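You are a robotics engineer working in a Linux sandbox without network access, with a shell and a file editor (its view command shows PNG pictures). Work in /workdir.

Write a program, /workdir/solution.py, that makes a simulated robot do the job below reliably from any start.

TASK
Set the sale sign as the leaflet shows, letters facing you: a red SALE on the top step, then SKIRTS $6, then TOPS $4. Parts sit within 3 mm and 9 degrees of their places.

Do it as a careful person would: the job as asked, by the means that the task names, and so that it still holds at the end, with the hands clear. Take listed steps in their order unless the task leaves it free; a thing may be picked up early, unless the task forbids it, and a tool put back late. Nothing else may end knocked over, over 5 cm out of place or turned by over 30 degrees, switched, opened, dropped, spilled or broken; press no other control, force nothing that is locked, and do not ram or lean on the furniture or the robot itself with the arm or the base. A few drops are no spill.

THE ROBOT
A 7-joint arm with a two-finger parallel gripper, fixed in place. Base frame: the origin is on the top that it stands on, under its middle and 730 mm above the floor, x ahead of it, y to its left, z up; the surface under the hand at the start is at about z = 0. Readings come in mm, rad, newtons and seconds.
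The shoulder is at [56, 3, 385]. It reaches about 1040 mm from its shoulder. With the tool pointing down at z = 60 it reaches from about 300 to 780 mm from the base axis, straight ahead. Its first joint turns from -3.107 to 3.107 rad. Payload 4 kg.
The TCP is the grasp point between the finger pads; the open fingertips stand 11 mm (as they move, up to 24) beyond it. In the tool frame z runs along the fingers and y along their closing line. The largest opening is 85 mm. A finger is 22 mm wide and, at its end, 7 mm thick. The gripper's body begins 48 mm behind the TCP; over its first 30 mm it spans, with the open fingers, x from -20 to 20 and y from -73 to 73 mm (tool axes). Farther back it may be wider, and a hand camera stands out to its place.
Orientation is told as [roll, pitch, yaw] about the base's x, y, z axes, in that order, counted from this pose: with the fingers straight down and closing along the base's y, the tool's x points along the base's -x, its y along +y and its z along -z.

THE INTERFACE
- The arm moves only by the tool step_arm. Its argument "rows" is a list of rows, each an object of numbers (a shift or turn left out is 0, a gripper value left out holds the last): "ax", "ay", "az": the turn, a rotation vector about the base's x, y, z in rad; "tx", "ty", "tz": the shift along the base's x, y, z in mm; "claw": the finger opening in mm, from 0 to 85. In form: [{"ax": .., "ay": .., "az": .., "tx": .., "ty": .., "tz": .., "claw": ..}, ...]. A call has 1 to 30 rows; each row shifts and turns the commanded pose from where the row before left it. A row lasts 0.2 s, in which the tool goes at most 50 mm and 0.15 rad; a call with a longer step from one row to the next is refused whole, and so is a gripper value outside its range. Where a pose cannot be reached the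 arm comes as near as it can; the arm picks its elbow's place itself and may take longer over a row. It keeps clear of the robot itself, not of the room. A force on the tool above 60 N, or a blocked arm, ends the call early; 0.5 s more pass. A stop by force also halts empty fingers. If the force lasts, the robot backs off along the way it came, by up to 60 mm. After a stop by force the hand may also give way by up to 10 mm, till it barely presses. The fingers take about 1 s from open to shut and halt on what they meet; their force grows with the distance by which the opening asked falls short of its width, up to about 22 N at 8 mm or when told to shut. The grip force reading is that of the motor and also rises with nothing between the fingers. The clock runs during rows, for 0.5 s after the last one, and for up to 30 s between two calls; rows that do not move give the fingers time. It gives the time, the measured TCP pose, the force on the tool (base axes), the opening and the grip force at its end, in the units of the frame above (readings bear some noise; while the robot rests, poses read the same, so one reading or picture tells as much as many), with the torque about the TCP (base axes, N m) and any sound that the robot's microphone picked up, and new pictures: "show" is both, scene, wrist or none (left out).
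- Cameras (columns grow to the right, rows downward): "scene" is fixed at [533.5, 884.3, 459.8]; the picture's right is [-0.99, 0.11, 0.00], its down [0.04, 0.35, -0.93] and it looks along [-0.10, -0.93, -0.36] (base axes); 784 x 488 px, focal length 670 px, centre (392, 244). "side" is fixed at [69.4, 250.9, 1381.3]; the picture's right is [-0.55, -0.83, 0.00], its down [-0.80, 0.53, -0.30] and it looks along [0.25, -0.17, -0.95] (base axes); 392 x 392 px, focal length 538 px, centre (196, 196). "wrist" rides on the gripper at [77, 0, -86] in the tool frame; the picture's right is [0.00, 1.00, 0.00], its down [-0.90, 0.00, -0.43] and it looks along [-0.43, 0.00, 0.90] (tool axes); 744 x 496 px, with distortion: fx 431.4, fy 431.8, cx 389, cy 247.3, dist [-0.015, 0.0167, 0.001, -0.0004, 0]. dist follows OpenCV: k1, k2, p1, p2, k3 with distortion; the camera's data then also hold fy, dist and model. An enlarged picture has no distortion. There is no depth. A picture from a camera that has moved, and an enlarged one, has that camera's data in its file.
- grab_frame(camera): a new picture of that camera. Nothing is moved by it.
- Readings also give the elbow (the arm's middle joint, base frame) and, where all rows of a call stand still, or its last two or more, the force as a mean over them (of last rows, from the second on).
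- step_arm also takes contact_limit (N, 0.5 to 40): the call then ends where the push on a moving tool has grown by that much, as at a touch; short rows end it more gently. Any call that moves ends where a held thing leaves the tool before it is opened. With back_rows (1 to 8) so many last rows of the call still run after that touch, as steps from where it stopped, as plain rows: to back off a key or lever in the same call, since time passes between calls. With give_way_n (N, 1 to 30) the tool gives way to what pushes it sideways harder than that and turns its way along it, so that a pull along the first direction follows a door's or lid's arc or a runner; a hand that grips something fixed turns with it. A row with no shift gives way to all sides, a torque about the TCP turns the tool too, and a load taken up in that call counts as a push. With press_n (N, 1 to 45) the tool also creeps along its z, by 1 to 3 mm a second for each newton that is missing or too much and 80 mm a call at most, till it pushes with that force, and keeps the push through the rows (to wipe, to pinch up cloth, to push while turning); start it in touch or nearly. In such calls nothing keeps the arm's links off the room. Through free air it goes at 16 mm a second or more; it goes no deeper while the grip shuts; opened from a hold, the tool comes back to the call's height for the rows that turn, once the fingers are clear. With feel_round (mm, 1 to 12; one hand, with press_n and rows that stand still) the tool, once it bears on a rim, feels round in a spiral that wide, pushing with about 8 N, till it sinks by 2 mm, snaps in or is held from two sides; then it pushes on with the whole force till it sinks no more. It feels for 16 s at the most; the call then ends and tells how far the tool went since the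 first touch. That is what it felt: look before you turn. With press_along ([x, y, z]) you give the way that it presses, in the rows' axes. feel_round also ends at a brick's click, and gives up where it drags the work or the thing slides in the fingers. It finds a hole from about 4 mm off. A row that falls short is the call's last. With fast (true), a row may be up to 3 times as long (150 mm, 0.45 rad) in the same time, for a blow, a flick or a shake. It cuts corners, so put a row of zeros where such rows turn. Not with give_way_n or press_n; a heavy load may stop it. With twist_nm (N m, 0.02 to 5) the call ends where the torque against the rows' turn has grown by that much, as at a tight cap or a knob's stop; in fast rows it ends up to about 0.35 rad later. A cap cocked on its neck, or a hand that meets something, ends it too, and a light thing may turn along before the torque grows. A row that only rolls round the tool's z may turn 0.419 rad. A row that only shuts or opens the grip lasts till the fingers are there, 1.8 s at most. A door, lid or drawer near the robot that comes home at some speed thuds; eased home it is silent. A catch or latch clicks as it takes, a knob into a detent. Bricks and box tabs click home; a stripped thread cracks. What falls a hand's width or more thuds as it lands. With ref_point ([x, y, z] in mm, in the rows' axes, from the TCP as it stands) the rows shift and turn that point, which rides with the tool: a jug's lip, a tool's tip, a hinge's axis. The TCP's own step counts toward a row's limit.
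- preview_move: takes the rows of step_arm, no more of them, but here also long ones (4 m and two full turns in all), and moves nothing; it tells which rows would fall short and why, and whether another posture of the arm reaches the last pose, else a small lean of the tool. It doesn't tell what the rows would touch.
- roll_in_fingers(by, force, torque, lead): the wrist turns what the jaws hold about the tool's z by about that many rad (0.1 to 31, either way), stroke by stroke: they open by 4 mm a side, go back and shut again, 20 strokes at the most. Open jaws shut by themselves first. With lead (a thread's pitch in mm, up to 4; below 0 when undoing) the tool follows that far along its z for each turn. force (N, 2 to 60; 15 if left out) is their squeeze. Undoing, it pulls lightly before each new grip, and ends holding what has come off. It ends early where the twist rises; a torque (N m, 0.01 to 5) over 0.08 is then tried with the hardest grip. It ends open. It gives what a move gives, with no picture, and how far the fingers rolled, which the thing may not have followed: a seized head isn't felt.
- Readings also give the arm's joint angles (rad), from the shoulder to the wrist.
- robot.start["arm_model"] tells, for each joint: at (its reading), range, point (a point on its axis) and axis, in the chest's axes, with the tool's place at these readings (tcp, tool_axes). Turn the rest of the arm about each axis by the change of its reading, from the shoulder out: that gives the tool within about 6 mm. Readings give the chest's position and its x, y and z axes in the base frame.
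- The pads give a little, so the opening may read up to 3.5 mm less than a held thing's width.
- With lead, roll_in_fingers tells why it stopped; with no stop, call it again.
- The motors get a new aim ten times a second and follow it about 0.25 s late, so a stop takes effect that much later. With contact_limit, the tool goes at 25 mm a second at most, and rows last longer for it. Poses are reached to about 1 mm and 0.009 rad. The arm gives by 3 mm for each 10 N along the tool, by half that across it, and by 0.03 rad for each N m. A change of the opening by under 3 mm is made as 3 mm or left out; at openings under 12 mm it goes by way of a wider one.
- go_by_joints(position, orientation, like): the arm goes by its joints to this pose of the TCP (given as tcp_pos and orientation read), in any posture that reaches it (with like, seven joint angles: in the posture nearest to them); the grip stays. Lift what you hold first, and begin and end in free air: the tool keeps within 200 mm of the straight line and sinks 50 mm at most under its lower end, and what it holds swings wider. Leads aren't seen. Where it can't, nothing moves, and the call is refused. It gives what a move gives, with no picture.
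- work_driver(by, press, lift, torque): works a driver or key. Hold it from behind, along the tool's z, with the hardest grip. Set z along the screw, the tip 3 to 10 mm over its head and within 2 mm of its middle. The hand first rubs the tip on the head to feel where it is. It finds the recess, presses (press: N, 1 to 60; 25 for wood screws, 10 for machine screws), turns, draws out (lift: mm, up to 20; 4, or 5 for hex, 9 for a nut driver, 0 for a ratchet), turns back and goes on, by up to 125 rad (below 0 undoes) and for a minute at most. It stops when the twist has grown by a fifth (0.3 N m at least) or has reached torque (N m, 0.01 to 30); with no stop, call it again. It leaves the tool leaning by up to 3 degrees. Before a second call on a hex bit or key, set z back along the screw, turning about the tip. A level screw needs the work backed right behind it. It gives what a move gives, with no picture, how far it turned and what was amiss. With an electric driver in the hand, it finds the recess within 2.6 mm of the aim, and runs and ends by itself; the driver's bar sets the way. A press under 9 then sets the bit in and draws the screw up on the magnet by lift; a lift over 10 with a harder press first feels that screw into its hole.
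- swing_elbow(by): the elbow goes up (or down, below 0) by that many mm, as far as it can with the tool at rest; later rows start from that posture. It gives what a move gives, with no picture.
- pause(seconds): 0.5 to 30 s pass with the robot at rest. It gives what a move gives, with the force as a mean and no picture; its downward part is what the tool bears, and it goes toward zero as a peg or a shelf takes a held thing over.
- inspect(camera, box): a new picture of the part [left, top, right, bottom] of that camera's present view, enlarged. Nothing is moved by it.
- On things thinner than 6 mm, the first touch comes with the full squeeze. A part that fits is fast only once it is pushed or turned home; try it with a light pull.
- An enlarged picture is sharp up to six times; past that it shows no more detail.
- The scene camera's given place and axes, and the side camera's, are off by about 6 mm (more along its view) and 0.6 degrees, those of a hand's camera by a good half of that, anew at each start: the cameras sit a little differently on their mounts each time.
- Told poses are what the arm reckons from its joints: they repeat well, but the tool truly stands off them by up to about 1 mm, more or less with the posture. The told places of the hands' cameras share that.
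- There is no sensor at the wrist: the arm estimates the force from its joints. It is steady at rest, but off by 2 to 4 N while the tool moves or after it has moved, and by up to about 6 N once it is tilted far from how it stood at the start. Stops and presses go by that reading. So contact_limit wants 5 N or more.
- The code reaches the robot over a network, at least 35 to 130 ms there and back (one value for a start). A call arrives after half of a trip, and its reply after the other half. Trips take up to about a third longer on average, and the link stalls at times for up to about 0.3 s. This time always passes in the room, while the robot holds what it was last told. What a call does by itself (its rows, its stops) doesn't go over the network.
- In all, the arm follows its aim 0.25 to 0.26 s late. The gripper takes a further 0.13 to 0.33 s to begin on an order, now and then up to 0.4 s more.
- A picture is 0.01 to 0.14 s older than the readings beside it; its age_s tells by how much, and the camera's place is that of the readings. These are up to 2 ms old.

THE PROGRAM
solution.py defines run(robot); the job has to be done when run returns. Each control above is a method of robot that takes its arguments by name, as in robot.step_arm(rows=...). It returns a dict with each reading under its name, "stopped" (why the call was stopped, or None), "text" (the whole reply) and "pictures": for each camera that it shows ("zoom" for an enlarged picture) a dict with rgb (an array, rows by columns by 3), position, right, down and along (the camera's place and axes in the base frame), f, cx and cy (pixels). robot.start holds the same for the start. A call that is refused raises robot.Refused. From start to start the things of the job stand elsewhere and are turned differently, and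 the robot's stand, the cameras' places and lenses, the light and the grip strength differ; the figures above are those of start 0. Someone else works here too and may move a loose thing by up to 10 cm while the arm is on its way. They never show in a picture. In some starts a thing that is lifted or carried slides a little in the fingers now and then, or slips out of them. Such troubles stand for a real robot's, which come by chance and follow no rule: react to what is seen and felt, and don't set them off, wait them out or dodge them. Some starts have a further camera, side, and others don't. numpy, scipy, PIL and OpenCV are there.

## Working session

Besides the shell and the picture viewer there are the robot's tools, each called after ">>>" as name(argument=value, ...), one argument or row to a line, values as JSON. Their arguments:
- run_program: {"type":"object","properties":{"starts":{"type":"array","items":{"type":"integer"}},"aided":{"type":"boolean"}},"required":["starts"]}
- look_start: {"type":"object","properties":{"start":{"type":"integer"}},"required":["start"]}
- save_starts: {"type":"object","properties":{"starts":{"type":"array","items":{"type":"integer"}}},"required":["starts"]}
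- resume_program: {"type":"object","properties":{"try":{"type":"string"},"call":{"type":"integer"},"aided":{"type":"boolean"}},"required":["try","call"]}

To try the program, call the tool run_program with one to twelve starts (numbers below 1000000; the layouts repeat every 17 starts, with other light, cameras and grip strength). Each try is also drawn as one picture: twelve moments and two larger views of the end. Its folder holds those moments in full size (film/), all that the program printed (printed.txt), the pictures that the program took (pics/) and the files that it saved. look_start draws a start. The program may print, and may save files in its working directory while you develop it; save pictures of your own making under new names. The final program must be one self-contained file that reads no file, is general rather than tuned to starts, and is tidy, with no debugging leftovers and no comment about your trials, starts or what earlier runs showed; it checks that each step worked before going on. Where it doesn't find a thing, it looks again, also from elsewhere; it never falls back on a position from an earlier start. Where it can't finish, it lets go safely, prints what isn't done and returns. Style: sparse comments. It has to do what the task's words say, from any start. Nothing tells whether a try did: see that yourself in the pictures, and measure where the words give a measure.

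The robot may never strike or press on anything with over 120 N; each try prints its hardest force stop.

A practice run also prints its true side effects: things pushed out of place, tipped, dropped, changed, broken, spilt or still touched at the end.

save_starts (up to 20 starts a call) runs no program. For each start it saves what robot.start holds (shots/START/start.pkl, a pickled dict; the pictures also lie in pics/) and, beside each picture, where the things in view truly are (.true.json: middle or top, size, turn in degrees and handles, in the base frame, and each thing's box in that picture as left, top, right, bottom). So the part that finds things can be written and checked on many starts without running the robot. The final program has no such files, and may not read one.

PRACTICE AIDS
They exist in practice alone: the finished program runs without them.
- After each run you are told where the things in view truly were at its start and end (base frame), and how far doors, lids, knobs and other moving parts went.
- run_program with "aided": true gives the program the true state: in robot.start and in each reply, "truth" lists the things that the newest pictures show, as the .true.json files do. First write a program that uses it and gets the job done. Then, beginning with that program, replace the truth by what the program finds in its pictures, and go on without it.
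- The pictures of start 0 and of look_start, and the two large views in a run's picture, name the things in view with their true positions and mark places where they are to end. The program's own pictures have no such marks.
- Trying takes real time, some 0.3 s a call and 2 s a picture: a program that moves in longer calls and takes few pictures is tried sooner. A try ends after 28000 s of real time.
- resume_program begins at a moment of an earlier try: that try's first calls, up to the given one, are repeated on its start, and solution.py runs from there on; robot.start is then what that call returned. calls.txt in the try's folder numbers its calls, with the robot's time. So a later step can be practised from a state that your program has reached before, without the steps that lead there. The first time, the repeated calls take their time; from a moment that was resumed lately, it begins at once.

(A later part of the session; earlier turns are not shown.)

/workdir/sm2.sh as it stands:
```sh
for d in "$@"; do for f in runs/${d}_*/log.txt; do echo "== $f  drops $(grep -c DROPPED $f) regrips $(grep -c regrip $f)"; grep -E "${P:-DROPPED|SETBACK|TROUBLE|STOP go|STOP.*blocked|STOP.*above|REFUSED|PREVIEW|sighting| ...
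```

```bash
cd /workdir; P='DROPPED|SETBACK|TROUBLE|STOP go|STOP.*blocked|STOP.*above|REFUSED|PREVIEW|FOUND|regrip|as from|touched|proof|sighting' N=70 W=125 sh sm2.sh 018
```

```text
== runs/018_start43/log.txt  drops 5 regrips 10
49 97s DROPPED ('red', 'A') 1 0.38 [420.3 15.9 166.9]
61 124s sighting [420.3 15.9 0. ] [368.74 -130.93 48.32 | 103.7 105.5 40.7] [3.1]
66 138s sighting [420.3 15.9 0. ] [358.74 -125.41 64.01 | -72.8 53.0 54.3] [ 2.2 0.88 -0.49]
74 160s sighting [335.3 163.12 0. ] [462.79 31.61 76.20 | -59.0 112.1 27.9] [-0.52 -2.74 -2.89]
82 178s sighting [250.3 15.9 0. ] [382.55 -123.57 41.03 | 7.2 18.5 102.5] [3.06 2.99]
92 205s sighting [ 335.3 -131.32 0. ] [364.26 -131.81 24.10 | 88.5 19.3 -9.9] [-0.49 -1.78]
99 228s sighting [318.32 329.75 0. ] [443.60 191.13 90.48 | -29.8 -104.5 -115.7] [-0.72]
105 246s sighting [153.32 209.87 0. ] [295.11 359.88 23.97 | -44.5 32.3 161.0] [1.35 0.32 0.2 ]
116 306s sighting [90.3 15.9 0. ] [52.79 -117.72 27.07 | -13.8 65.7 61.6] [-1.01]
125 331s sighting [ 153.32 -178.07 0. ] [309.26 -183.15 51.93 | -72.1 -44.3 -24.2] [-0.12 -1.34 -1.73]
137 362s sighting [ 318.32 -297.95 0. ] [193.34 -365.86 22.61 | -81.2 24.5 64.5] [5.53 4.18]
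147 388s TROUBLE the tile is lost
192 462s DROPPED ('white', 'S') 4 0.22 [350.2 314.5 165.1]
205 491s sighting [350.2 314.5 0. ] [463.45 226.02 74.50 | -60.4 58.1 86.1] [4.09 3.18 2.82]
214 513s sighting [350.2 314.5 0. ] [346.20 467.31 39.23 | -85.4 115.1 74.0] [ 3.5 0.97 -0.19]
220 531s sighting [435.2 167.28 0. ] [471.57 244.39 80.62 | 27.1 -47.7 113.1] [3.39 2.55 1.65]
229 553s sighting [265.2 167.28 0. ] [288.85 136.02 4.43 | 11.4 120.3 120.4] [19.66 4.74]
243 589s FOUND ('white', 'S') [289.19 136.02 4. ] [-0. 1. 0.] False [('err', [0.2, 0.0, 0.0], 90)]
243 589s regrip 44.00 [-0. 0. -1.] to [0. 1. 0.] [ 76.53 486.1 4. ] 24
267 690s FOUND ('white', 'S') [ 76.57 486.18 4. ] [-0. 1. 0.] False [('err', [0.6, -0.8, 0.0], 90)]
267 690s regrip 32.00 [ 0.71 -0. -0.71] to [0. 0. 1.] [ 76.53 486.1 22. ] 13
267 690s SETBACK the place is out of reach [-11.00 510.40 198.19 | 115.1 121.8 -33.4]
273 728s FOUND ('white', 'S') [ 76.78 485.69 4. ] [0. 1. 0.] False [('err', [0.8, -1.3, 0.0], 90)]
273 728s regrip 32.00 [-0.71 -0. -0.71] to [0. 0. 1.] [ 76.53 486.1 22. ] 13
297 847s FOUND ('white', 'S') [ 77.4 485.25 22. ] [-0. -0. 1.] False [('err', [0.4, -1.7, 0.0], 0)]
297 847s regrip 8.00 [ 0. -0. -1.] to [0. 0. 1.] [ 76.53 486.1 22. ] 24
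323 971s FOUND ('white', 'S') [ 77.96 485.3 22. ] [-0. 0. 1.] True [('err', [1.0, -0.7, 0.0], 0)]
323 971s as from a slot [0 1]
353 1025s DROPPED ('white', 'K') 5 0.00 [327.4 517.3 164.6]
364 1046s sighting [327.4 517.3 0. ] [348.00 572.87 4.78 | 87.8 25.6 26.8] [16.87 4.79 3.33]
376 1072s FOUND ('white', 'K') [348.56 573.19 4. ] [-0. 1. 0.] False [('err', [-0.4, -0.8, 0.0], 90)]
376 1072s regrip 32.00 [-0. -0. -1.] to [0. 1. 0.] [ 76.53 486.1 4. ] 24
401 1169s FOUND ('white', 'K') [ 78.14 488.55 5.84] [-0.11 0.99 0.06] False [('err', [1.1, 1.5, 1.8], 90)]
401 1169s regrip 32.00 [ 0.66 -0.11 -0.74] to [0. 0. 1.] [ 76.53 486.1 22. ] 13
426 1265s FOUND ('white', 'K') [ 77.7 484.15 22. ] [ 0. -0. 1.] False [('err', [0.7, -0.9, 0.0], 0)]
426 1265s regrip 8.00 [-0. -0. -1.] to [0. 0. 1.] [ 76.53 486.1 22. ] 24
448 1318s FOUND ('white', 'K') [ 78.1 487.04 22. ] [0. 0. 1.] True [('err', [0.1, 0.0, 0.0], 0)]
448 1318s as from a slot [0 1]
481 1406s DROPPED ('white', 'I') 6 0.88 [412.1 187.6 164.3]
492 1430s sighting [412.1 187.6 0. ] [410.59 233.76 58.02 | -0.1 -0.9 87.7] [13.03 6.77 5.59]
501 1452s FOUND ('white', 'I') [411.17 233.36 58. ] [0. 0. 1.] True [('err', [0.2, -0.6, 0.0], 0)]
501 1452s regrip 8.00 [-0. 0. -1.] to [0. 0. 1.] [ 76.53 486.1 22. ] 24
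525 1543s FOUND ('white', 'I') [ 77.76 485.94 22. ] [0. 0. 1.] False [('err', [1.8, -1.1, 0.0], 0)]
525 1543s regrip 8.00 [-0. 0. -1.] to [0. 0. 1.] [ 76.53 486.1 22. ] 24
546 1597s FOUND ('white', 'I') [ 77.86 486.73 22. ] [ 0. -0. 1.] True [('err', [0.9, -0.3, 0.0], 0)]
546 1597s as from a slot [0 1]
577 1685s DROPPED ('white', 'R') 7 0.06 [315.4 403. 164.8]
586 1700s sighting [315.4 403. 0. ] [292.13 456.44 19.79 | -3.3 -125.6 -127.8] [7.55 4.74]
597 1753s FOUND ('white', 'R') [292.45 456.27 20. ] [0. 1. 0.] False [('err', [0.5, -0.7, 0.0], 90)]
597 1753s regrip 44.00 [ 0. 0. -1.] to [0. 1. 0.] [ 76.53 486.1 4. ] 24
== runs/018_start53/log.txt  drops 7 regrips 9
47 101s DROPPED ('red', 'A') 1 0.37 [400.1 -29.7 166.4]
61 131s sighting [400.1 -29.7 0. ] [403.18 -81.55 34.67 | -78.5 51.3 44.7] [8.47]
73 162s FOUND ('red', 'A') [403.51 -77.55 34.45] [-0.88 0.48 0.02] False [('err', [0.5, 1.5, 2.4], 90)]
73 162s regrip 44.00 [-0.03 0.02 -1. ] to [-1. 0. 0.] [ 62.68 486.35 16. ] 16
95 249s FOUND ('red', 'A') [ 62.76 486.06 16. ] [-1. -0. 0.] False [('err', [-0.2, 0.1, 0.0], 90)]
95 249s regrip 8.00 [-0.71 0. -0.71] to [0. 0. 1.] [ 62.68 486.35 22. ] 12
103 275s SETBACK the place is out of reach [67.50 469.40 166.00 | -115.9 88.2 48.1]
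103 275s SETBACK the place is out of reach [67.50 469.40 166.00 | -115.9 88.2 48.1]
119 344s FOUND ('red', 'A') [ 63.21 485.2 22. ] [-0. -0. 1.] True [('err', [0.2, -0.8, 0.0], 0)]
119 344s as from a slot [0 1]
151 429s DROPPED ('red', 'L') 2 0.32 [411.6 -38.2 167.1]
163 448s sighting [411.6 -38.2 0. ] [446.72 -82.24 4.96 | 89.0 29.9 29.0] [15.68]
171 465s FOUND ('red', 'L') [446.94 -82.79 4. ] [ 0. -1. -0.] True [('err', [-0.1, 0.2, 0.0], 90)]
171 465s regrip 32.00 [-0. 0. -1.] to [-0. -1. 0.] [ 62.68 486.35 4. ] 23
196 562s FOUND ('red', 'L') [ 65.84 488.55 4. ] [ 0. -1. -0.] True [('err', [1.8, 2.5, 0.0], 90)]
196 562s regrip 32.00 [-0.71 0. -0.71] to [0. 0. 1.] [ 62.68 486.35 22. ] 12
204 586s SETBACK the place is out of reach [81.10 491.30 165.60 | 161.0 17.8 -66.9]
204 586s SETBACK the place is out of reach [81.10 491.30 165.60 | 161.0 17.8 -66.9]
204 586s SETBACK the place is out of reach [81.10 491.30 165.60 | 161.0 17.8 -66.9]
219 686s FOUND ('red', 'L') [ 62.65 486.12 22. ] [-0. 0. 1.] True [('err', [-0.4, 0.1, 0.0], 0)]
219 686s as from a slot [0 1]
249 737s DROPPED ('red', 'E') 3 0.00 [ 387.4 -128.2 165.8]
265 773s sighting [ 387.4 -128.2 0. ] [389.38 -130.07 28.17 | -0.3 -0.4 89.6] [7.29]
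277 805s FOUND ('red', 'E') [ 389.48 -127.75 27. ] [-0. 0. 1.] True [('err', [1.5, 0.3, 0.0], 0)]
277 805s as from a slot [0 1]
308 863s DROPPED ('white', 'S') 4 0.00 [279.1 393.6 165.6]
323 897s sighting [279.1 393.6 0. ] [280.40 398.99 32.84 | -19.9 19.8 92.0] [9.66 0.49]
333 924s FOUND ('white', 'S') [279.98 398.8 32.86] [0.43 0.01 0.9 ] True [('err', [1.0, 1.8, 1.9], 24)]
333 924s as from a slot [4 1]
377 1002s DROPPED ('white', 'K') 5 0.21 [371.6 423.1 165.3]
390 1026s sighting [371.6 423.1 0. ] [361.96 419.03 33.23 | -71.0 69.1 72.2] [13.1]
399 1052s FOUND ('white', 'K') [362. 418.71 32. ] [-1. -0. -0.] False [('err', [-1.0, 0.7, 0.0], 90)]
399 1052s regrip 8.00 [ 0.71 -0. -0.71] to [0. 0. 1.] [ 62.68 486.35 22. ] 12
422 1114s FOUND ('white', 'K') [ 63.05 487.87 22. ] [-0. 0. 1.] True [('err', [-0.9, 1.9, 0.0], 0)]
422 1114s as from a slot [0 1]
455 1204s DROPPED ('white', 'I') 6 1.00 [390.1 217.1 165.7]
466 1231s sighting [390.1 217.1 0. ] [390.21 213.45 49.36 | -2.5 2.7 90.8] [6.34 3.99 3.68]
475 1253s FOUND ('white', 'I') [389.7 216.42 47. ] [-0. -0. 1.] True [('err', [0.7, 1.4, 0.0], 0)]
475 1253s as from a slot [0 1]
504 1303s DROPPED ('white', 'R') 7 0.05 [310. 431.4 165.2]
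521 1344s sighting [310. 431.4 0. ] [337.96 352.83 21.69 | -0.1 -2.9 60.6] [10.01 3.8 ]
530 1367s FOUND ('white', 'R') [336.41 353.22 22. ] [-0. 0. -1.] True [('err', [0.4, 1.2, 0.0], 180)]
530 1367s regrip 8.00 [-0. 0. -1.] to [-0. 0. -1.] [ 62.68 486.35 22. ] 24
553 1454s FOUND ('white', 'R') [ 64.59 486.18 22. ] [ 0. -0. 1.] False [('err', [1.6, 1.2, 0.0], 180)]
553 1454s regrip 8.00 [-0. -0. -1.] to [0. 0. 1.] [ 62.68 486.35 22. ] 24
574 1534s FOUND ('white', 'R') [ 63.04 489.09 22. ] [0. 0. 1.] False [('err', [0.0, 4.1, 0.0], 180)]
574 1534s regrip 8.00 [-0. 0. -1.] to [0. 0. 1.] [ 62.68 486.35 22. ] 24
596 1616s FOUND ('white', 'R') [ 64.39 484.99 22. ] [ 0. -0. 1.] False [('err', [1.4, 1.0, 0.0], 180)]
596 1616s regrip 8.00 [-0. -0. -1.] to [0. 0. 1.] [ 62.68 486.35 22. ] 24
== runs/018_start55/log.txt  drops 5 regrips 3
63 115s STOP go_by_joints the held thing left the tool; the commanded pose is now the measured one [-0.1, -1.0, -0.5]
76 146s sighting [ 294.6 -248.1 0. ] [279.99 -259.24 37.67 | -1.6 -0.9 47.0] [15.37]
85 167s FOUND ('red', 'L') [ 278.97 -258.92 38. ] [0. 0. 1.] True [('err', [1.0, -0.9, 0.0], 0)]
85 167s regrip 32.00 [ 0. 0. -1.] to [0. 0. 1.] [409.07 320.81 22. ] 24
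111 233s FOUND ('red', 'L') [407.53 320.64 22. ] [ 0. -0. 1.] True [('err', [0.5, 0.6, 0.0], 0)]
111 233s as from a slot [0 1]
124 258s DROPPED ('red', 'L') 2 0.11 [442.1 200.9 164.7]
135 279s sighting [442.1 200.9 0. ] [438.28 238.29 21.99 | -1.2 1.3 90.4] [17.56]
145 310s FOUND ('red', 'L') [437.84 237.95 22. ] [-0. -0. 1.] True [('err', [-0.2, -0.0, 0.0], 0)]
145 310s as from a slot [0 1]
176 369s DROPPED ('red', 'E') 3 0.30 [ 335.8 -246. 165.1]
189 397s sighting [ 335.8 -246. 0. ] [377.45 -297.74 10.70 | 69.2 66.5 85.0] [4.74 2.77 1.89]
205 451s sighting [ 335.8 -246. 0. ] [462.51 -139.36 78.39 | 13.2 61.4 62.4] [3.64 2.9 ]
215 478s sighting [420.8 -98.78 0. ] [293.95 -237.19 34.61 | 61.1 37.1 112.0] [2.16 1.97 1.62]
223 498s sighting [250.8 -98.78 0. ] [382.56 -258.82 56.07 | 17.9 120.6 129.8] [1.28 0.85]
231 519s sighting [ 165.8 -246. 0. ] [311.04 -316.13 15.96 | -65.5 -100.6 -112.3] [2.49]
236 535s sighting [ 250.8 -393.22 0. ] [373.09 -300.40 8.37 | 72.4 74.9 73.1] [5.74 3.09 2.68]
253 579s sighting [437.78 67.85 0. ] [571.53 -98.55 16.35 | -61.3 3.2 37.7] [2.09]
261 602s sighting [602.78 -52.03 0. ] [446.65 -91.36 102.09 | -43.4 -26.2 49.0] [2.57 1.88]
269 625s sighting [233.82 67.85 0. ] [86.81 203.97 17.75 | 55.6 -37.1 13.6] [1.37 0.66]
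278 655s sighting [ 68.82 -52.03 0. ] [-71.65 -217.75 21.74 | -63.9 82.4 -12.3] [3.25 1.53]
287 678s sighting [ 5.8 -246. 0. ] [-151.59 -374.48 18.19 | 102.7 -2.8 45.2] [3.73 2.81]
287 678s TROUBLE the tile is lost
333 756s DROPPED ('white', 'I') 6 0.00 [714.1 150.4 164.8]
342 777s sighting [714.1 150.4 0. ] [714.84 151.33 26.88 | -0.0 1.1 39.2] [8.19 2.98]
353 804s FOUND ('white', 'I') [714.1 150.45 27. ] [0. 0. 1.] True [('err', [0.1, 0.4, 0.0], 0)]
353 804s as from a slot [0 1]
467 1003s DROPPED ('white', 'T') 12 0.13 [ 221.5 -229. 166.4]
479 1030s sighting [ 221.5 -229. 0. ] [189.40 -262.05 36.88 | 0.6 -2.1 43.5] [11.56 4.96]
491 1064s FOUND ('white', 'T') [ 190.34 -261.37 38. ] [ 0. -0. 1.] True [('err', [0.3, -0.4, 0.0], 0)]
491 1064s as from a slot [0 1]
523 1130s DROPPED ('white', 'O') 13 0.88 [466.1 12.1 165.4]
533 1150s sighting [466.1 12.1 0. ] [388.70 47.14 3.73 | 85.5 35.4 34.8] [20.65]
541 1168s FOUND ('white', 'O') [387.68 47.65 4. ] [-0. -1. 0.] True [('err', [0.7, -0.4, 0.0], 90)]
541 1168s regrip 32.00 [ 0. -0. -1.] to [-0. -1. 0.] [409.07 320.81 4. ] 24
565 1231s FOUND ('white', 'O') [408.42 322.35 4. ] [-0. -1. 0.] True [('err', [-0.6, 0.4, 0.0], 90)]
565 1231s regrip 32.00 [-0.71 -0. -0.71] to [0. 0. 1.] [409.07 320.81 22. ] 15
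591 1296s FOUND ('white', 'O') [410. 320.93 22. ] [0. 0. 1.] True [('err', [0.0, 0.9, 0.0], 0)]
591 1296s as from a slot [0 1]
== runs/018_start61/log.txt  drops 3 regrips 2
17 44s PREVIEW would fall short: row 7 (row 7: the arm would meet the robot's body; short by 16.0 mm and 0.0 rad; no clear po
17 44s SETBACK the place is out of reach [166.50 -155.20 165.40 | -56.9 138.5 16.2]
20 54s PREVIEW would fall short: row 7 (row 7: the arm would meet the robot's body; short by 16.0 mm and 0.0 rad; no clear po
20 54s SETBACK the place is out of reach [166.40 -155.00 165.20 | -150.0 -62.2 -43.0]
22 56s PREVIEW would fall short: row 7 (row 7: the arm would meet the robot's body; short by 16.0 mm and 0.0 rad; no clear po
22 56s SETBACK the place is out of reach [166.10 -155.60 164.90 | -147.4 -61.3 -47.5]
53 104s DROPPED ('red', 'A') 1 0.13 [ 295.8 -160.8 165.1]
67 138s sighting [ 295.8 -160.8 0. ] [258.00 -178.85 38.38 | 1.1 -1.1 44.9] [13.44]
77 160s FOUND ('red', 'A') [ 257.42 -178.63 38. ] [-0. 0. 1.] True [('err', [2.4, 1.4, 0.0], 0)]
77 160s regrip 8.00 [-0. -0. -1.] to [0. 0. 1.] [341.27 378.17 22. ] 24
102 225s FOUND ('red', 'A') [341.47 378.9 22. ] [-0. 0. 1.] True [('err', [-2.5, 0.9, 0.0], 0)]
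102 225s as from a slot [0 1]
204 386s DROPPED ('white', 'I') 6 0.70 [504.3 29.1 165.7]
215 417s sighting [504.3 29.1 0. ] [489.21 25.79 41.93 | 58.8 85.2 83.9] [13.52]
223 437s FOUND ('white', 'I') [490.36 25.3 42.45] [ 0.07 -1. 0.07] True [('err', [-0.6, 0.3, 2.4], 90)]
223 437s TROUBLE the tile lies where the fingers cannot get it
268 504s SETBACK the tile does not go in [466.30 9.60 88.40 | 51.2 -172.2 -0.3]
305 547s SETBACK the tile does not go in [466.20 9.30 88.20 | 51.3 -172.3 0.6]
309 551s DROPPED ('white', 'R') 7 0.46 [447.9 -14.4 164.6]
320 576s sighting [447.9 -14.4 0. ] [469.86 27.86 47.72 | 39.8 105.8 84.6] [11.02]
329 603s FOUND ('white', 'R') [468.81 29.03 48.91] [ 0.06 -1. 0.04] True [('err', [-2.2, -1.0, 0.9], 90)]
329 603s regrip 32.00 [-0.67 0.06 -0.74] to [0. 0. 1.] [341.27 378.17 22. ] 15
355 678s FOUND ('white', 'R') [344.29 377.93 22. ] [-0. -0. 1.] True [('err', [1.3, 1.9, 0.0], 0)]
355 678s as from a slot [0 1]
401 746s SETBACK the tile does not go in [466.80 9.40 89.20 | 51.4 -172.5 0.6]
438 789s SETBACK the tile does not go in [466.90 10.30 89.00 | 51.7 -172.3 0.2]
475 832s SETBACK the tile does not go in [466.20 9.50 89.20 | 51.3 -172.2 -0.4]
512 874s SETBACK the tile does not go in [466.40 9.80 89.00 | 51.7 -172.4 -0.0]
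549 917s SETBACK the tile does not go in [466.90 10.00 89.10 | 51.7 -172.3 0.1]
586 960s SETBACK the tile does not go in [466.30 10.30 88.80 | 51.7 -172.3 -0.1]
```

```bash
cd /workdir; ls; wc -l src/*.py; cat build.sh drop.sh ed.py sm.sh sm2.sh
```

```text
base_x.py
build.sh
dev.py
drop.sh
drops.pkl
dump.py
ed.py
found.pkl
kin.py
lib.py
pics
rp.py
runs
shots
sm.sh
sm2.sh
solution.py
src
src_before_stray
start0
t10.py
t11.py
t12.py
t13.py
t14.py
t15.py
t16.py
t17.py
t18.py
t19.py
t2.py
t20.py
t21.py
t22.py
t23.py
t24.py
t25.py
t26.py
t27.py
t28.py
t29.py
t3.py
t30.py
t31.py
t32.py
t33.py
t34.py
t35.py
t36.py
t37.py
t38.py
t39.py
t4.py
t40.py
t41.py
t42.py
t43.py
t5.py
t6.py
t7.py
t8.py
t9.py
t_arm.py
v
  114 src/a_head.py
  171 src/b_arm.py
  154 src/c_view.py
   47 src/d_glyph.py
  121 src/d_holder.py
  120 src/e_hand.py
   44 src/f_grasp.py
  222 src/f_stray.py
  447 src/g_job.py
   34 src/x_motion.py
   26 src/x_run1.py
   27 src/y_drop.py
   51 src/z_debug.py
 1578 total
cd /workdir; cat src/[a-h]_*.py src/z_debug.py > solution.py; python -c "import solution"
cd /workdir; sh build.sh; echo "DROP = $1" >> solution.py; cat src/y_drop.py >> solution.py
def sub(f,a,b,n=1):
    f='/workdir/src/'+f; s=open(f).read(); assert s.count(a)>=1,(f,a); open(f,'w').write(s.replace(a,b) if n==0 else s.replace(a,b,n))
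def between(f,a,b,new):
    f='/workdir/src/'+f; s=open(f).read(); i=s.index(a); j=s.index(b,i) if b else len(s); open(f,'w').write(s[:i]+new+s[j:])
for d in "$@"; do for f in runs/${d}_*/log.txt; do echo "== $f  inserts $(grep -c insert $f) places $(grep -c PLACE $f)"; grep -E "SLIPPED|SETBACK|STOP go|STOP.*blocked|STOP.*above|REFUSED|PREVIEW|TEXT|NOTE" $f | cut -c1-190 | head -${N:-14}; tail -1 $f | cut -c1-150; done; done
for d in "$@"; do for f in runs/${d}_*/log.txt; do echo "== $f  drops $(grep -c DROPPED $f) regrips $(grep -c regrip $f)"; grep -E "${P:-DROPPED|SETBACK|TROUBLE|STOP go|STOP.*blocked|STOP.*above|REFUSED|PREVIEW|sighting|closer|FOUND|regrip|as from|touched|set down|proof}" $f | grep -v "slipped out\|SETBACK dropped" | sed 's/np.float64//g; s/  */ /g' | cut -c1-${W:-170} | head -${N:-60}; done; done
```

```bash
cd /workdir; cat src/g_job.py
```

```text
@dataclass
class Stray:
    """A tile that is in no known slot."""
    tile: tuple
    place: np.ndarray
    pose: np.ndarray = None
    tries: int = 0
    hold: np.ndarray = None
    landings: list = None


class Job:
    def __init__(self, robot):
        self.robot, self.hand = robot, Hand(robot)
        self.arm = self.hand.arm
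        self.block, self.racks = sign_block(), [tile_rack("left rack"), tile_rack("right rack")]
        self.holders = [self.block, *self.racks]
        self.load = self.held = self.style = self.stray = None
        self.way_out, self.barred, self.failures, self.seeds = [], set(), {}, itertools.count()

    # Finding the block and the racks

    def calibrate(self):
        for opening in (85, 70, 55):
            self.hand.grip(opening)
            offset, share = camera_offset(self.hand.look(), self.hand.tool, self.hand.opening)
            say("offset", offset, share)
            if share > 0.6:
                self.hand.offset = offset
                break
        self.hand.grip(AJAR)

    def overviews(self):
        pictures, home = self.robot.start["pictures"], self.hand.aim
        yield from (View(pictures[name]) for name in ("scene", "side") if name in pictures)
        for turn in (0, 1, 2, -1, -2):
            self.hand.glide(home @ pose(R=rz(turn)))
            yield self.hand.look()

    def survey(self):
        """Rough places. The racks flank the block and give the bench its frame."""
        blocks, racks = [], []
        for view in self.overviews():
            blocks += [(*patch, view) for patch in self.block.patches(view, (0, 0), 850, 1)]
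            racks += [(*patch, view) for patch in self.racks[0].patches(view, (0, 0), 850, 2)]
            for found in sorted(itertools.product(blocks, racks, racks), key=lambda f: -min(p[0] for p in f)):
                middle, left, right = (patch[1][:3, 3] for patch in found)
                if (min(patch[0] for patch in found) > 0.33 and np.cross(right, left)[2] > 0
                        and np.linalg.norm(right - left) > 450 and np.linalg.norm((left + right) / 2 - middle) < 200):
                    for holder, (_, T, seen) in zip(self.holders, found):
                        holder.pose = pose(T[:3, 3], rz(bearing(right - left)))
                        holder.pose = level(holder.search(seen, T[:3, 3], 30, holder is not self.block)[0])
                    left, right = (rack.pose[:3, 3] for rack in self.racks)
                    self.arm.bench = pose((left + right) / 2, rz(bearing(right - left)))
                    return
        raise Trouble("the block and the racks are not found")

    def locate(self, holder, known=True, facing=False, first=0):
        """Finds a holder with the hand camera, from the front if asked; gives the picture and the pose in it."""
        for seed in range(first, first + 6):
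            view = self.hand.vantage(holder.corners(), seed, -holder.pose[:3, 1] if facing else None)
            T, share = holder.search(view, holder.pose[:3, 3], 140, known) if view else (None, 0)
            say("locate", holder.name, view and inv(holder.pose) @ T, share)
            if share > 0.35:
                holder.pose = level(T)
                if share > 0.55 and view.frames(view.pixels(holder.corners())).mean() > 0.7:
                    return view, T
        raise Trouble(f"the {holder.name} is not found")

    def read_rack(self, rack):
        rack.tiles = [UNREAD] * len(rack.slots)
        for attempt in range(6):
            view, T = self.locate(rack, attempt > 0, True, attempt)
            for k in [k for k, tile in enumerate(rack.tiles) if tile == UNREAD]:
                tile, mark = read_face(view, T @ rack.seat(k))
                say("  read", k, tile, mark, rack.shows(view, T, k, True), rack.shows(view, T, k, False))
                if mark > 0.72:
                    rack.tiles[k] = tile
                elif rack.shows(view, T, k, False) > 0.3 + rack.shows(view, T, k, True):
                    rack.tiles[k] = None
            if UNREAD not in rack.tiles:
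                return
            if all(tile in (None, UNREAD) for tile in rack.tiles):
                rack.pose, rack.tiles = rack.pose @ pose(R=rz(np.pi)), rack.tiles[::-1]

    def track(self, holder, k, view, near=False):
        """The seat of slot k as this picture shows it."""
        T, share = holder.settle(view, holder.pose, 0 if near else 4, 0.012)
        say("  track", holder.name, inv(holder.pose) @ T, share, near)
        if share < (0.35 if near else 0.5):
            raise Setback(f"the {holder.name} is not where it was")
        seat = pose((T @ holder.seat(k))[:3, 3], level(T)[:3, :3])
        holder.pose = level(seat @ inv(holder.seat(k)))
        return seat

    # From slot to slot

    def rooms(self, holder, k):
        barred = [(holder.name, k, g) in self.barred for g in range(len(GRASPS))]
        return np.where(barred, -FAR, approaches(self.arm, holder.pose @ holder.seat(k) @ GRASPS)[2])

    def free_slots(self):
        return [(rack, j) for rack in self.racks for j, tile in enumerate(rack.tiles) if not tile]

    def routes(self, sources, k):
        """For each source's rooms, a grasp and its cost: one that reaches slot k, or else a slot to grip anew in."""
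        there = self.rooms(self.block, k)
        routes = [choose(here, there) for here in sources]
        if min(cost for cost, _ in routes) > FAR / 2:
            for between in [self.rooms(*slot) for slot in self.free_slots()]:
                for n, here in enumerate(sources):
                    cost, g = choose(here, between)
                    routes[n] = min(routes[n], (cost + choose(between, there)[0], g))
        return routes

    def take(self, k):
        sources = [(rack, j) for rack in self.racks for j, tile in enumerate(rack.tiles) if tile == SIGN[k][:2]]
        if not sources:
            raise Trouble("there is no such tile in the racks")
        (cost, g), (rack, j) = min(zip(self.routes([self.rooms(*slot) for slot in sources], k), sources), key=lambda r: r[0])
        if cost > FAR / 2:
            raise Trouble("the tile is out of reach")
        say("TAKE", rack.tiles[j], rack.name, j, "for", k, STYLES[g], cost)
        self.pick(rack, j, g)

    def bring(self, k):
        """Stands the held tile in slot k or, if this grasp does not reach that, in a rack on the way."""
        there = self.rooms(self.block, k)
        if there[self.style] > 0:
            self.place(self.block, k)
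        else:
            self.shelve(there)

    def shelve(self, onward):
        slots = [(self.rooms(*slot), slot) for slot in self.free_slots()]
        slots = [(choose(room, onward)[0] - min(room[self.style], 18), slot) for room, slot in slots if room[self.style] > 0]
        if not slots:
            raise Trouble("no slot is in reach")
        self.place(*min(slots, key=lambda s: s[0])[1])

    def arrive(self, holder, k, g):
        """Goes to the gate over a slot; gives the seat as seen from there."""
        for _ in range(4):
            try:
                gate = self.hand.go_over(holder.pose @ holder.seat(k) @ GRASPS[g])
            except Blocked:
                self.barred.add((holder.name, k, g))
                raise
            view = self.hand.look()
            if self.load:
                self.gauge(view)
            try:
                seat = self.track(holder, k, view)
            except Setback:
                self.locate(holder)
                continue
            self.way_out = [shifted(seat @ GRASPS[g], UP * LIFT), gate]
            return seat
        raise Trouble(f"the {holder.name} does not stay put")

    def rise(self, **options):
        """Straight up out of the tiles, then back to the gate."""
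        if self.way_out:
            (lift, gate), self.way_out = self.way_out, []
            self.hand.glide(shifted(self.hand.aim, UP * max(lift[2, 3] - self.hand.aim[2, 3], 0)), gate, **options)

    def pick(self, holder, k, g):
        hand, tile = self.hand, holder.tiles[k]
        tool = self.arrive(holder, k, g) @ GRASPS[g]
        hand.glide(shifted(tool, UP * LIFT), shifted(tool, UP * 36), claw=AJAR, show="wrist")
        seat = self.track(holder, k, hand.look(), True)
        tool = seat @ GRASPS[g]
        reached = hand.glide(shifted(tool, UP * 30), tool, contact_limit=12, show="wrist")
        holder.tiles[k], self.stray = None, Stray(tile, seat[:3, 3])
        if not reached:
            raise Setback("the fingers met something")
        self.seize(seat, g)

    def seize(self, foot, g):
        """Shuts the fingers on the faces of the tile at foot, and lifts it."""
        hand = self.hand
        hand.look()
        self.held = pose((inv(hand.tool) @ foot)[:3, 3] * (1, 0, 1), GRASPS[g][:3, :3].T)
        hand.clasp(TILE[1])
        self.load, self.style, self.stray = self.stray.tile, g, None
        tile = self.gauge(hand.look(), False)
        self.held = inv(hand.tool) @ tile
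        hand.glide(shifted(hand.aim, UP * 14), step=7)
        self.rise()

    def gauge(self, view, loose=True):
        """Where the held tile truly is, for it may have slid down; it then hides a part of the view."""
        T = self.hand.tool @ self.held
        edges = held_edges(view, T)
        if loose:
            slides = np.arange(-3, 12, 0.25)
            poses = T @ pose(-slides[:, None] * UP)
            marks = [comb(view, edges[k:k + 3], poses, 1.2) for k in (0, 3, 6)]
            slide = slides[np.argmax(np.dot((0.6, 2, 1), marks) + 0.3 * (np.abs(slides) < 0.9))]
            if abs(slide) > 1:
                say("  SLIDE", slide)
                self.held = self.held @ pose(-slide * UP)
                T = self.hand.tool @ self.held
        F, good = fit(view, edges, T, (1.5, 0.5, 0.4, 0.002, 0.015 if loose else 0.004, 0.002), (5, 3, 2))
        say("  gauge", inv(T) @ F, good[:9].astype(int), good.mean(), self.hand.opening)
        view.hand.append((F, *TILE_BOX))
        return F

    def offset(self, holder, k):
        """From the held tile's foot to its seat."""
        view = self.hand.look()
        tile = self.gauge(view)
        seat = self.track(holder, k, view, True)
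        say("  tile", inv(seat) @ tile)
        return seat[:3, 3] - tile[:3, 3]

    def place(self, holder, k):
        hand = self.hand
        seat = self.arrive(holder, k, self.style)
        say("PLACE", self.load, holder.name, k)
        goal = seat @ GRASPS[self.style]
        goal = shifted(goal, seat[:3, 3] - (goal @ self.held)[:3, 3])
        if not hand.glide(shifted(goal, UP * LIFT), shifted(goal, UP * 17), contact_limit=15, show="wrist"):
            raise Setback("something is in the way")
        for n in range(16):
            dither = 0.3 * n ** 0.5 * np.array([1.6 * np.sin(2.4 * n), np.cos(2.4 * n), 0])
            goal = pose(self.offset(holder, k) + hand.tool[:3, 3] + seat[:3, :3] @ dither, goal[:3, :3])
            hand.glide(shifted(goal, UP * 14), shifted(goal, UP * 0.8), step=2.5, contact_limit=7, show="wrist")
            say("  insert", seat[:3, :3].T @ (hand.tool[:3, 3] - goal[:3, 3]), hand.reply["wrist_force"])
            if self.offset(holder, k)[2] > -5.5:
                break
            hand.glide(shifted(hand.aim, UP * (goal[2, 3] + 17 - hand.aim[2, 3])), show="wrist")
        else:
            raise Setback("the tile does not go in")
        hand.grip(AJAR)
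        holder.tiles[k], self.load = self.load, None
        self.rise(show="wrist")
        view = hand.look()
        T, share = holder.settle(view, holder.pose, 0, 0)
        say("  check", share, holder.shows(view, T, k, True))
        if share < 0.5 or holder.shows(view, T, k, True) < 0.7:
            self.confirm(holder, [k])

    def confirm(self, holder, slots):
        """Reads the tiles in these slots from the front. The first that is not there counts as a stray."""
        for attempt in range(4):
            view, T = self.locate(holder, True, True, attempt)
            say("  proof", *[read_face(view, T @ holder.seat(k), holder.tiles[k])[1] for k in slots])
            slots = [k for k in slots if read_face(view, T @ holder.seat(k), holder.tiles[k])[1] < 0.8]
            if not slots:
                return
        self.stray = Stray(holder.tiles[slots[0]], (T @ holder.seat(slots[0]))[:3, 3])
        holder.tiles[slots[0]] = None

    # Getting back a tile that went astray

    def scan(self, centre, reach, facing, turns):
        points = centre + grid((-reach, reach), (-reach, reach), (0, 30))
        views = [self.hand.vantage(points, next(self.seeds), rz(facing + turn)[:, 0]) for turn in turns]
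        return [Clues(view, self.holders, self.stray.tile[0]) for view in views if view]

    def sightings(self):
        """Likely poses of the stray with the pictures that show them, from ever farther off."""
        if self.stray.pose is not None:
            yield self.stray.pose, []
        place = self.stray.place * (1, 1, 0)
        for holder in self.holders:
            if box_distance(apply(inv(holder.pose), place), holder.low, holder.high) < 120:
                self.locate(holder)
        around = [place + r * rz(turn)[:, 0] for r, n in ((170, 6), (330, 10)) for turn in np.arange(n) * 2 * np.pi / n]
        around = [p for p in around if box_distance(apply(inv(self.arm.bench), p), (-480, -400, -1), (500, 140, 1)) < 0]
        around.sort(key=lambda p: np.linalg.norm(p - place) + 0.3 * np.linalg.norm(p - self.block.pose[:3, 3]))
        for centre in [place, place, *around]:
            clues = self.scan(centre, 90, next(self.seeds), (0, 2.1, 4.2))
            if clues:
                found = find_stray(clues, Ground(self.holders), self.arm.bench, centre, 140)[:3]
                say("  sighting", centre, found[0], evidence(clues, found))
                yield from ((T, clues) for T in found[evidence(clues, found) > 4.5])

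    def seek(self):
        """The pose of the stray's middle, and whether its glyph was seen."""
        for T, clues in self.sightings():
            close, ground = self.scan(T[:3, 3], 25, bearing(T[:3, 1]), np.arange(4) * np.pi / 2), Ground(self.holders)
            if len(close) > 1:
                T = find_stray(close + clues, ground, self.arm.bench, T[:3, 3], 35)[0]
                say("  closer", T, evidence(close, T[None]), len(close))
                if evidence(close, T[None])[0] > 9:
                    return right_way(at_rest(T, ground), self.stray.tile, close + clues)
        raise Trouble("the tile is lost")

    def retrieve(self, k):
        """Takes up the stray: as from a slot if it stands so, else in a way that can set it down nearer to upright."""
        T, read = self.seek()
        say("FOUND", self.stray.tile, T[:3, 3], T[2, :3], read, dump(self, T))
        self.stray.place, self.stray.pose = T[:3, 3], T
        tools, ground = T @ FOOT @ GRASPS, Ground(self.holders)
        if read and self.stray.tries < 2:
            rooms = np.minimum(approaches(self.arm, tools)[2], 18 - 10 * tightness(ground, tools, TILE[1]))
            [(cost, g)] = self.routes([rooms], k)
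            if cost < FAR / 2:
                say("  as from a slot", STYLES[g])
                self.reach_for(tools[g], TILE[1])
                return self.seize(T @ FOOT, g)
        ways = regrips(T, ground)
        luck = np.random.default_rng(next(self.seeds)).uniform(0, 40 * self.stray.tries, len(ways))
        for _, hold, width, rest in [ways[n] for n in np.argsort([way[0] for way in ways] + luck)]:
            landings = approaches(self.arm, (T @ hold)[None])[2][0] > 3 and self.landings(hold, rest, ground)
            if landings:
                say("  regrip", width, (T @ hold)[2, :3], "to", rest[2].round(), landings[0][:3, 3], len(landings))
                self.reach_for(T @ hold, width)
                self.hand.clasp(width)
                self.stray = Stray(self.stray.tile, T[:3, 3], hold=hold, landings=landings[:6] + [T])
                self.hand.glide(shifted(self.hand.aim, UP * 25), step=5, contact_limit=15)
                return self.rise()
        raise Trouble("the tile lies where the fingers cannot get it")

    def open_spot(self):
        """A place on the bench in front of the left rack."""
        spots = apply(self.arm.bench, grid(range(-375, 0, 25), range(-300, -125, 25), [0]))
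        clear = np.min([box_distance(apply(inv(h.pose), spots), h.low, h.high) for h in self.holders], 0)
        out = np.linalg.norm((spots - self.arm.shoulder)[:, :2], axis=1)
        return spots[np.argmin(np.abs(out - 480) / 3 - np.minimum(clear, 160))]

    def landings(self, hold, rest, ground):
        """Poses for the tile in the open, the best turned so that the arm can set it down and then grip it anew."""
        turns = np.radians(np.arange(-180, 180, 15))
        goals = pose(self.open_spot() + UP * np.abs(rest[2] @ TILE) / 2, rz(heading(self.block.pose) + turns) @ rest)
        _, q, room = approaches(self.arm, goals @ hold)
        then = np.max([approaches(self.arm, goals @ way[1])[2] for way in regrips(goals[0], ground)[:2]], 0)
        worth = np.minimum(room, 25) + np.clip(then, 0, 25) - np.abs(turns) - np.abs(q[:, 6] - self.hand.q[6])
        return [goals[n] for n in np.argsort(-worth) if room[n] > 3]

    def reach_for(self, tool, width):
        hand = self.hand
        self.stray.tries += 1
        self.way_out = [shifted(tool, UP * LIFT), hand.go_over(tool)]
        hand.grip(width + PLAY)
        if hand.glide(self.way_out[0], shifted(tool, way_up(tool) * 30), contact_limit=12):
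            if hand.glide(tool, step=2.5, contact_limit=7):
                return
        say("  touched", inv(tool) @ hand.tool)
        if hand.tool[2, 3] > tool[2, 3] + 3:
            raise Setback("the fingers met something")
        hand.glide(shifted(hand.aim, UP * 3))

    def set_down(self):
        hand, stray = self.hand, self.stray
        if not stray.landings:
            raise Trouble("there is no place to set the tile down")
        goal = stray.landings.pop(0)
        tool = goal @ stray.hold
        self.way_out = [shifted(tool, UP * LIFT), hand.go_over(tool)]
        if not hand.glide(self.way_out[0], shifted(tool, UP * 15), contact_limit=12):
            raise Setback("something is in the way")
        self.release(tool)
        self.stray = Stray(stray.tile, goal[:3, 3], goal)

    def release(self, tool):
        """Lowers what is held to that pose or till it touches, and leaves it there."""
        hand = self.hand
        hand.glide(shifted(tool, -UP), step=1.5, contact_limit=6)
        say("  set down", (hand.tool - tool)[:3, 3], hand.reply["wrist_force"])
        hand.grip(hand.opening + PLAY)
        hand.glide(shifted(hand.aim, UP * 30), step=6)
        self.rise()

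    # The job

    def fill(self, k):
        for _ in range(36):
            if self.block.tiles[k] and not self.stray:
                return
            try:
                if self.load:
                    self.bring(k)
                elif self.hand.holding:
                    self.set_down()
                elif self.stray:
                    self.retrieve(k)
                else:
                    self.take(k)
            except (Setback, self.robot.Refused) as setback:
                say("SETBACK", setback, self.hand.tool)
                self.back_off(setback)
        raise Trouble("too many setbacks")

    def back_off(self, reason):
        try:
            self.rise()
        except Slipped as slip:
            reason = slip
        if isinstance(reason, Slipped):
            self.load, self.stray = None, Stray(self.load or self.stray.tile, self.hand.tool[:3, 3])

    def let_go(self):
        """Empties the hand: into a rack, or else onto the bench or whatever is below."""
        hand, failure = self.hand, (Trouble, self.robot.Refused)
        with suppress(*failure):
            self.rise()
            if self.load:
                self.shelve(np.full(len(GRASPS), FAR))
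        with suppress(*failure):
            self.rise()
            if hand.holding:
                hand.go_over(pose(self.open_spot() + UP * 30, rz(heading(self.block.pose)) @ DOWNWARD))
        with suppress(*failure):
            if hand.holding:
                self.way_out = [hand.aim, hand.aim]
                self.release(pose((*hand.aim[:2, 3], 25), hand.aim[:3, :3]))
        self.load = self.stray = None

    def set_tiles(self):
        """Fills the empty slots in the sign's order; gives up at the second tile that cannot be set."""
        for k in range(len(SIGN)):
            if len(self.failures) < 2 and k not in self.failures and not self.block.tiles[k]:
                try:
                    self.fill(k)
                except Trouble as trouble:
                    say("TROUBLE", trouble)
                    self.failures[k] = trouble
                    self.let_go()

    def work(self):
        self.calibrate()
        self.survey()
        for rack in self.racks:
            self.read_rack(rack)
        self.locate(self.block, False)
        for _ in range(3):
            self.set_tiles()
            self.confirm(self.block, [k for k, tile in enumerate(self.block.tiles) if tile])
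            if not self.stray:
                break


def run(robot):
    job = Job(watch(robot))
    try:
        job.work()
    except (Trouble, robot.Refused) as trouble:
        print("Stopped:", trouble)
        job.let_go()
    for k, (colour, glyph, step, _) in enumerate(SIGN):
        if not job.block.tiles[k]:
            print(f"Not done: the {colour} {glyph} on step {step + 1} from the top.", job.failures.get(k, ""))
```

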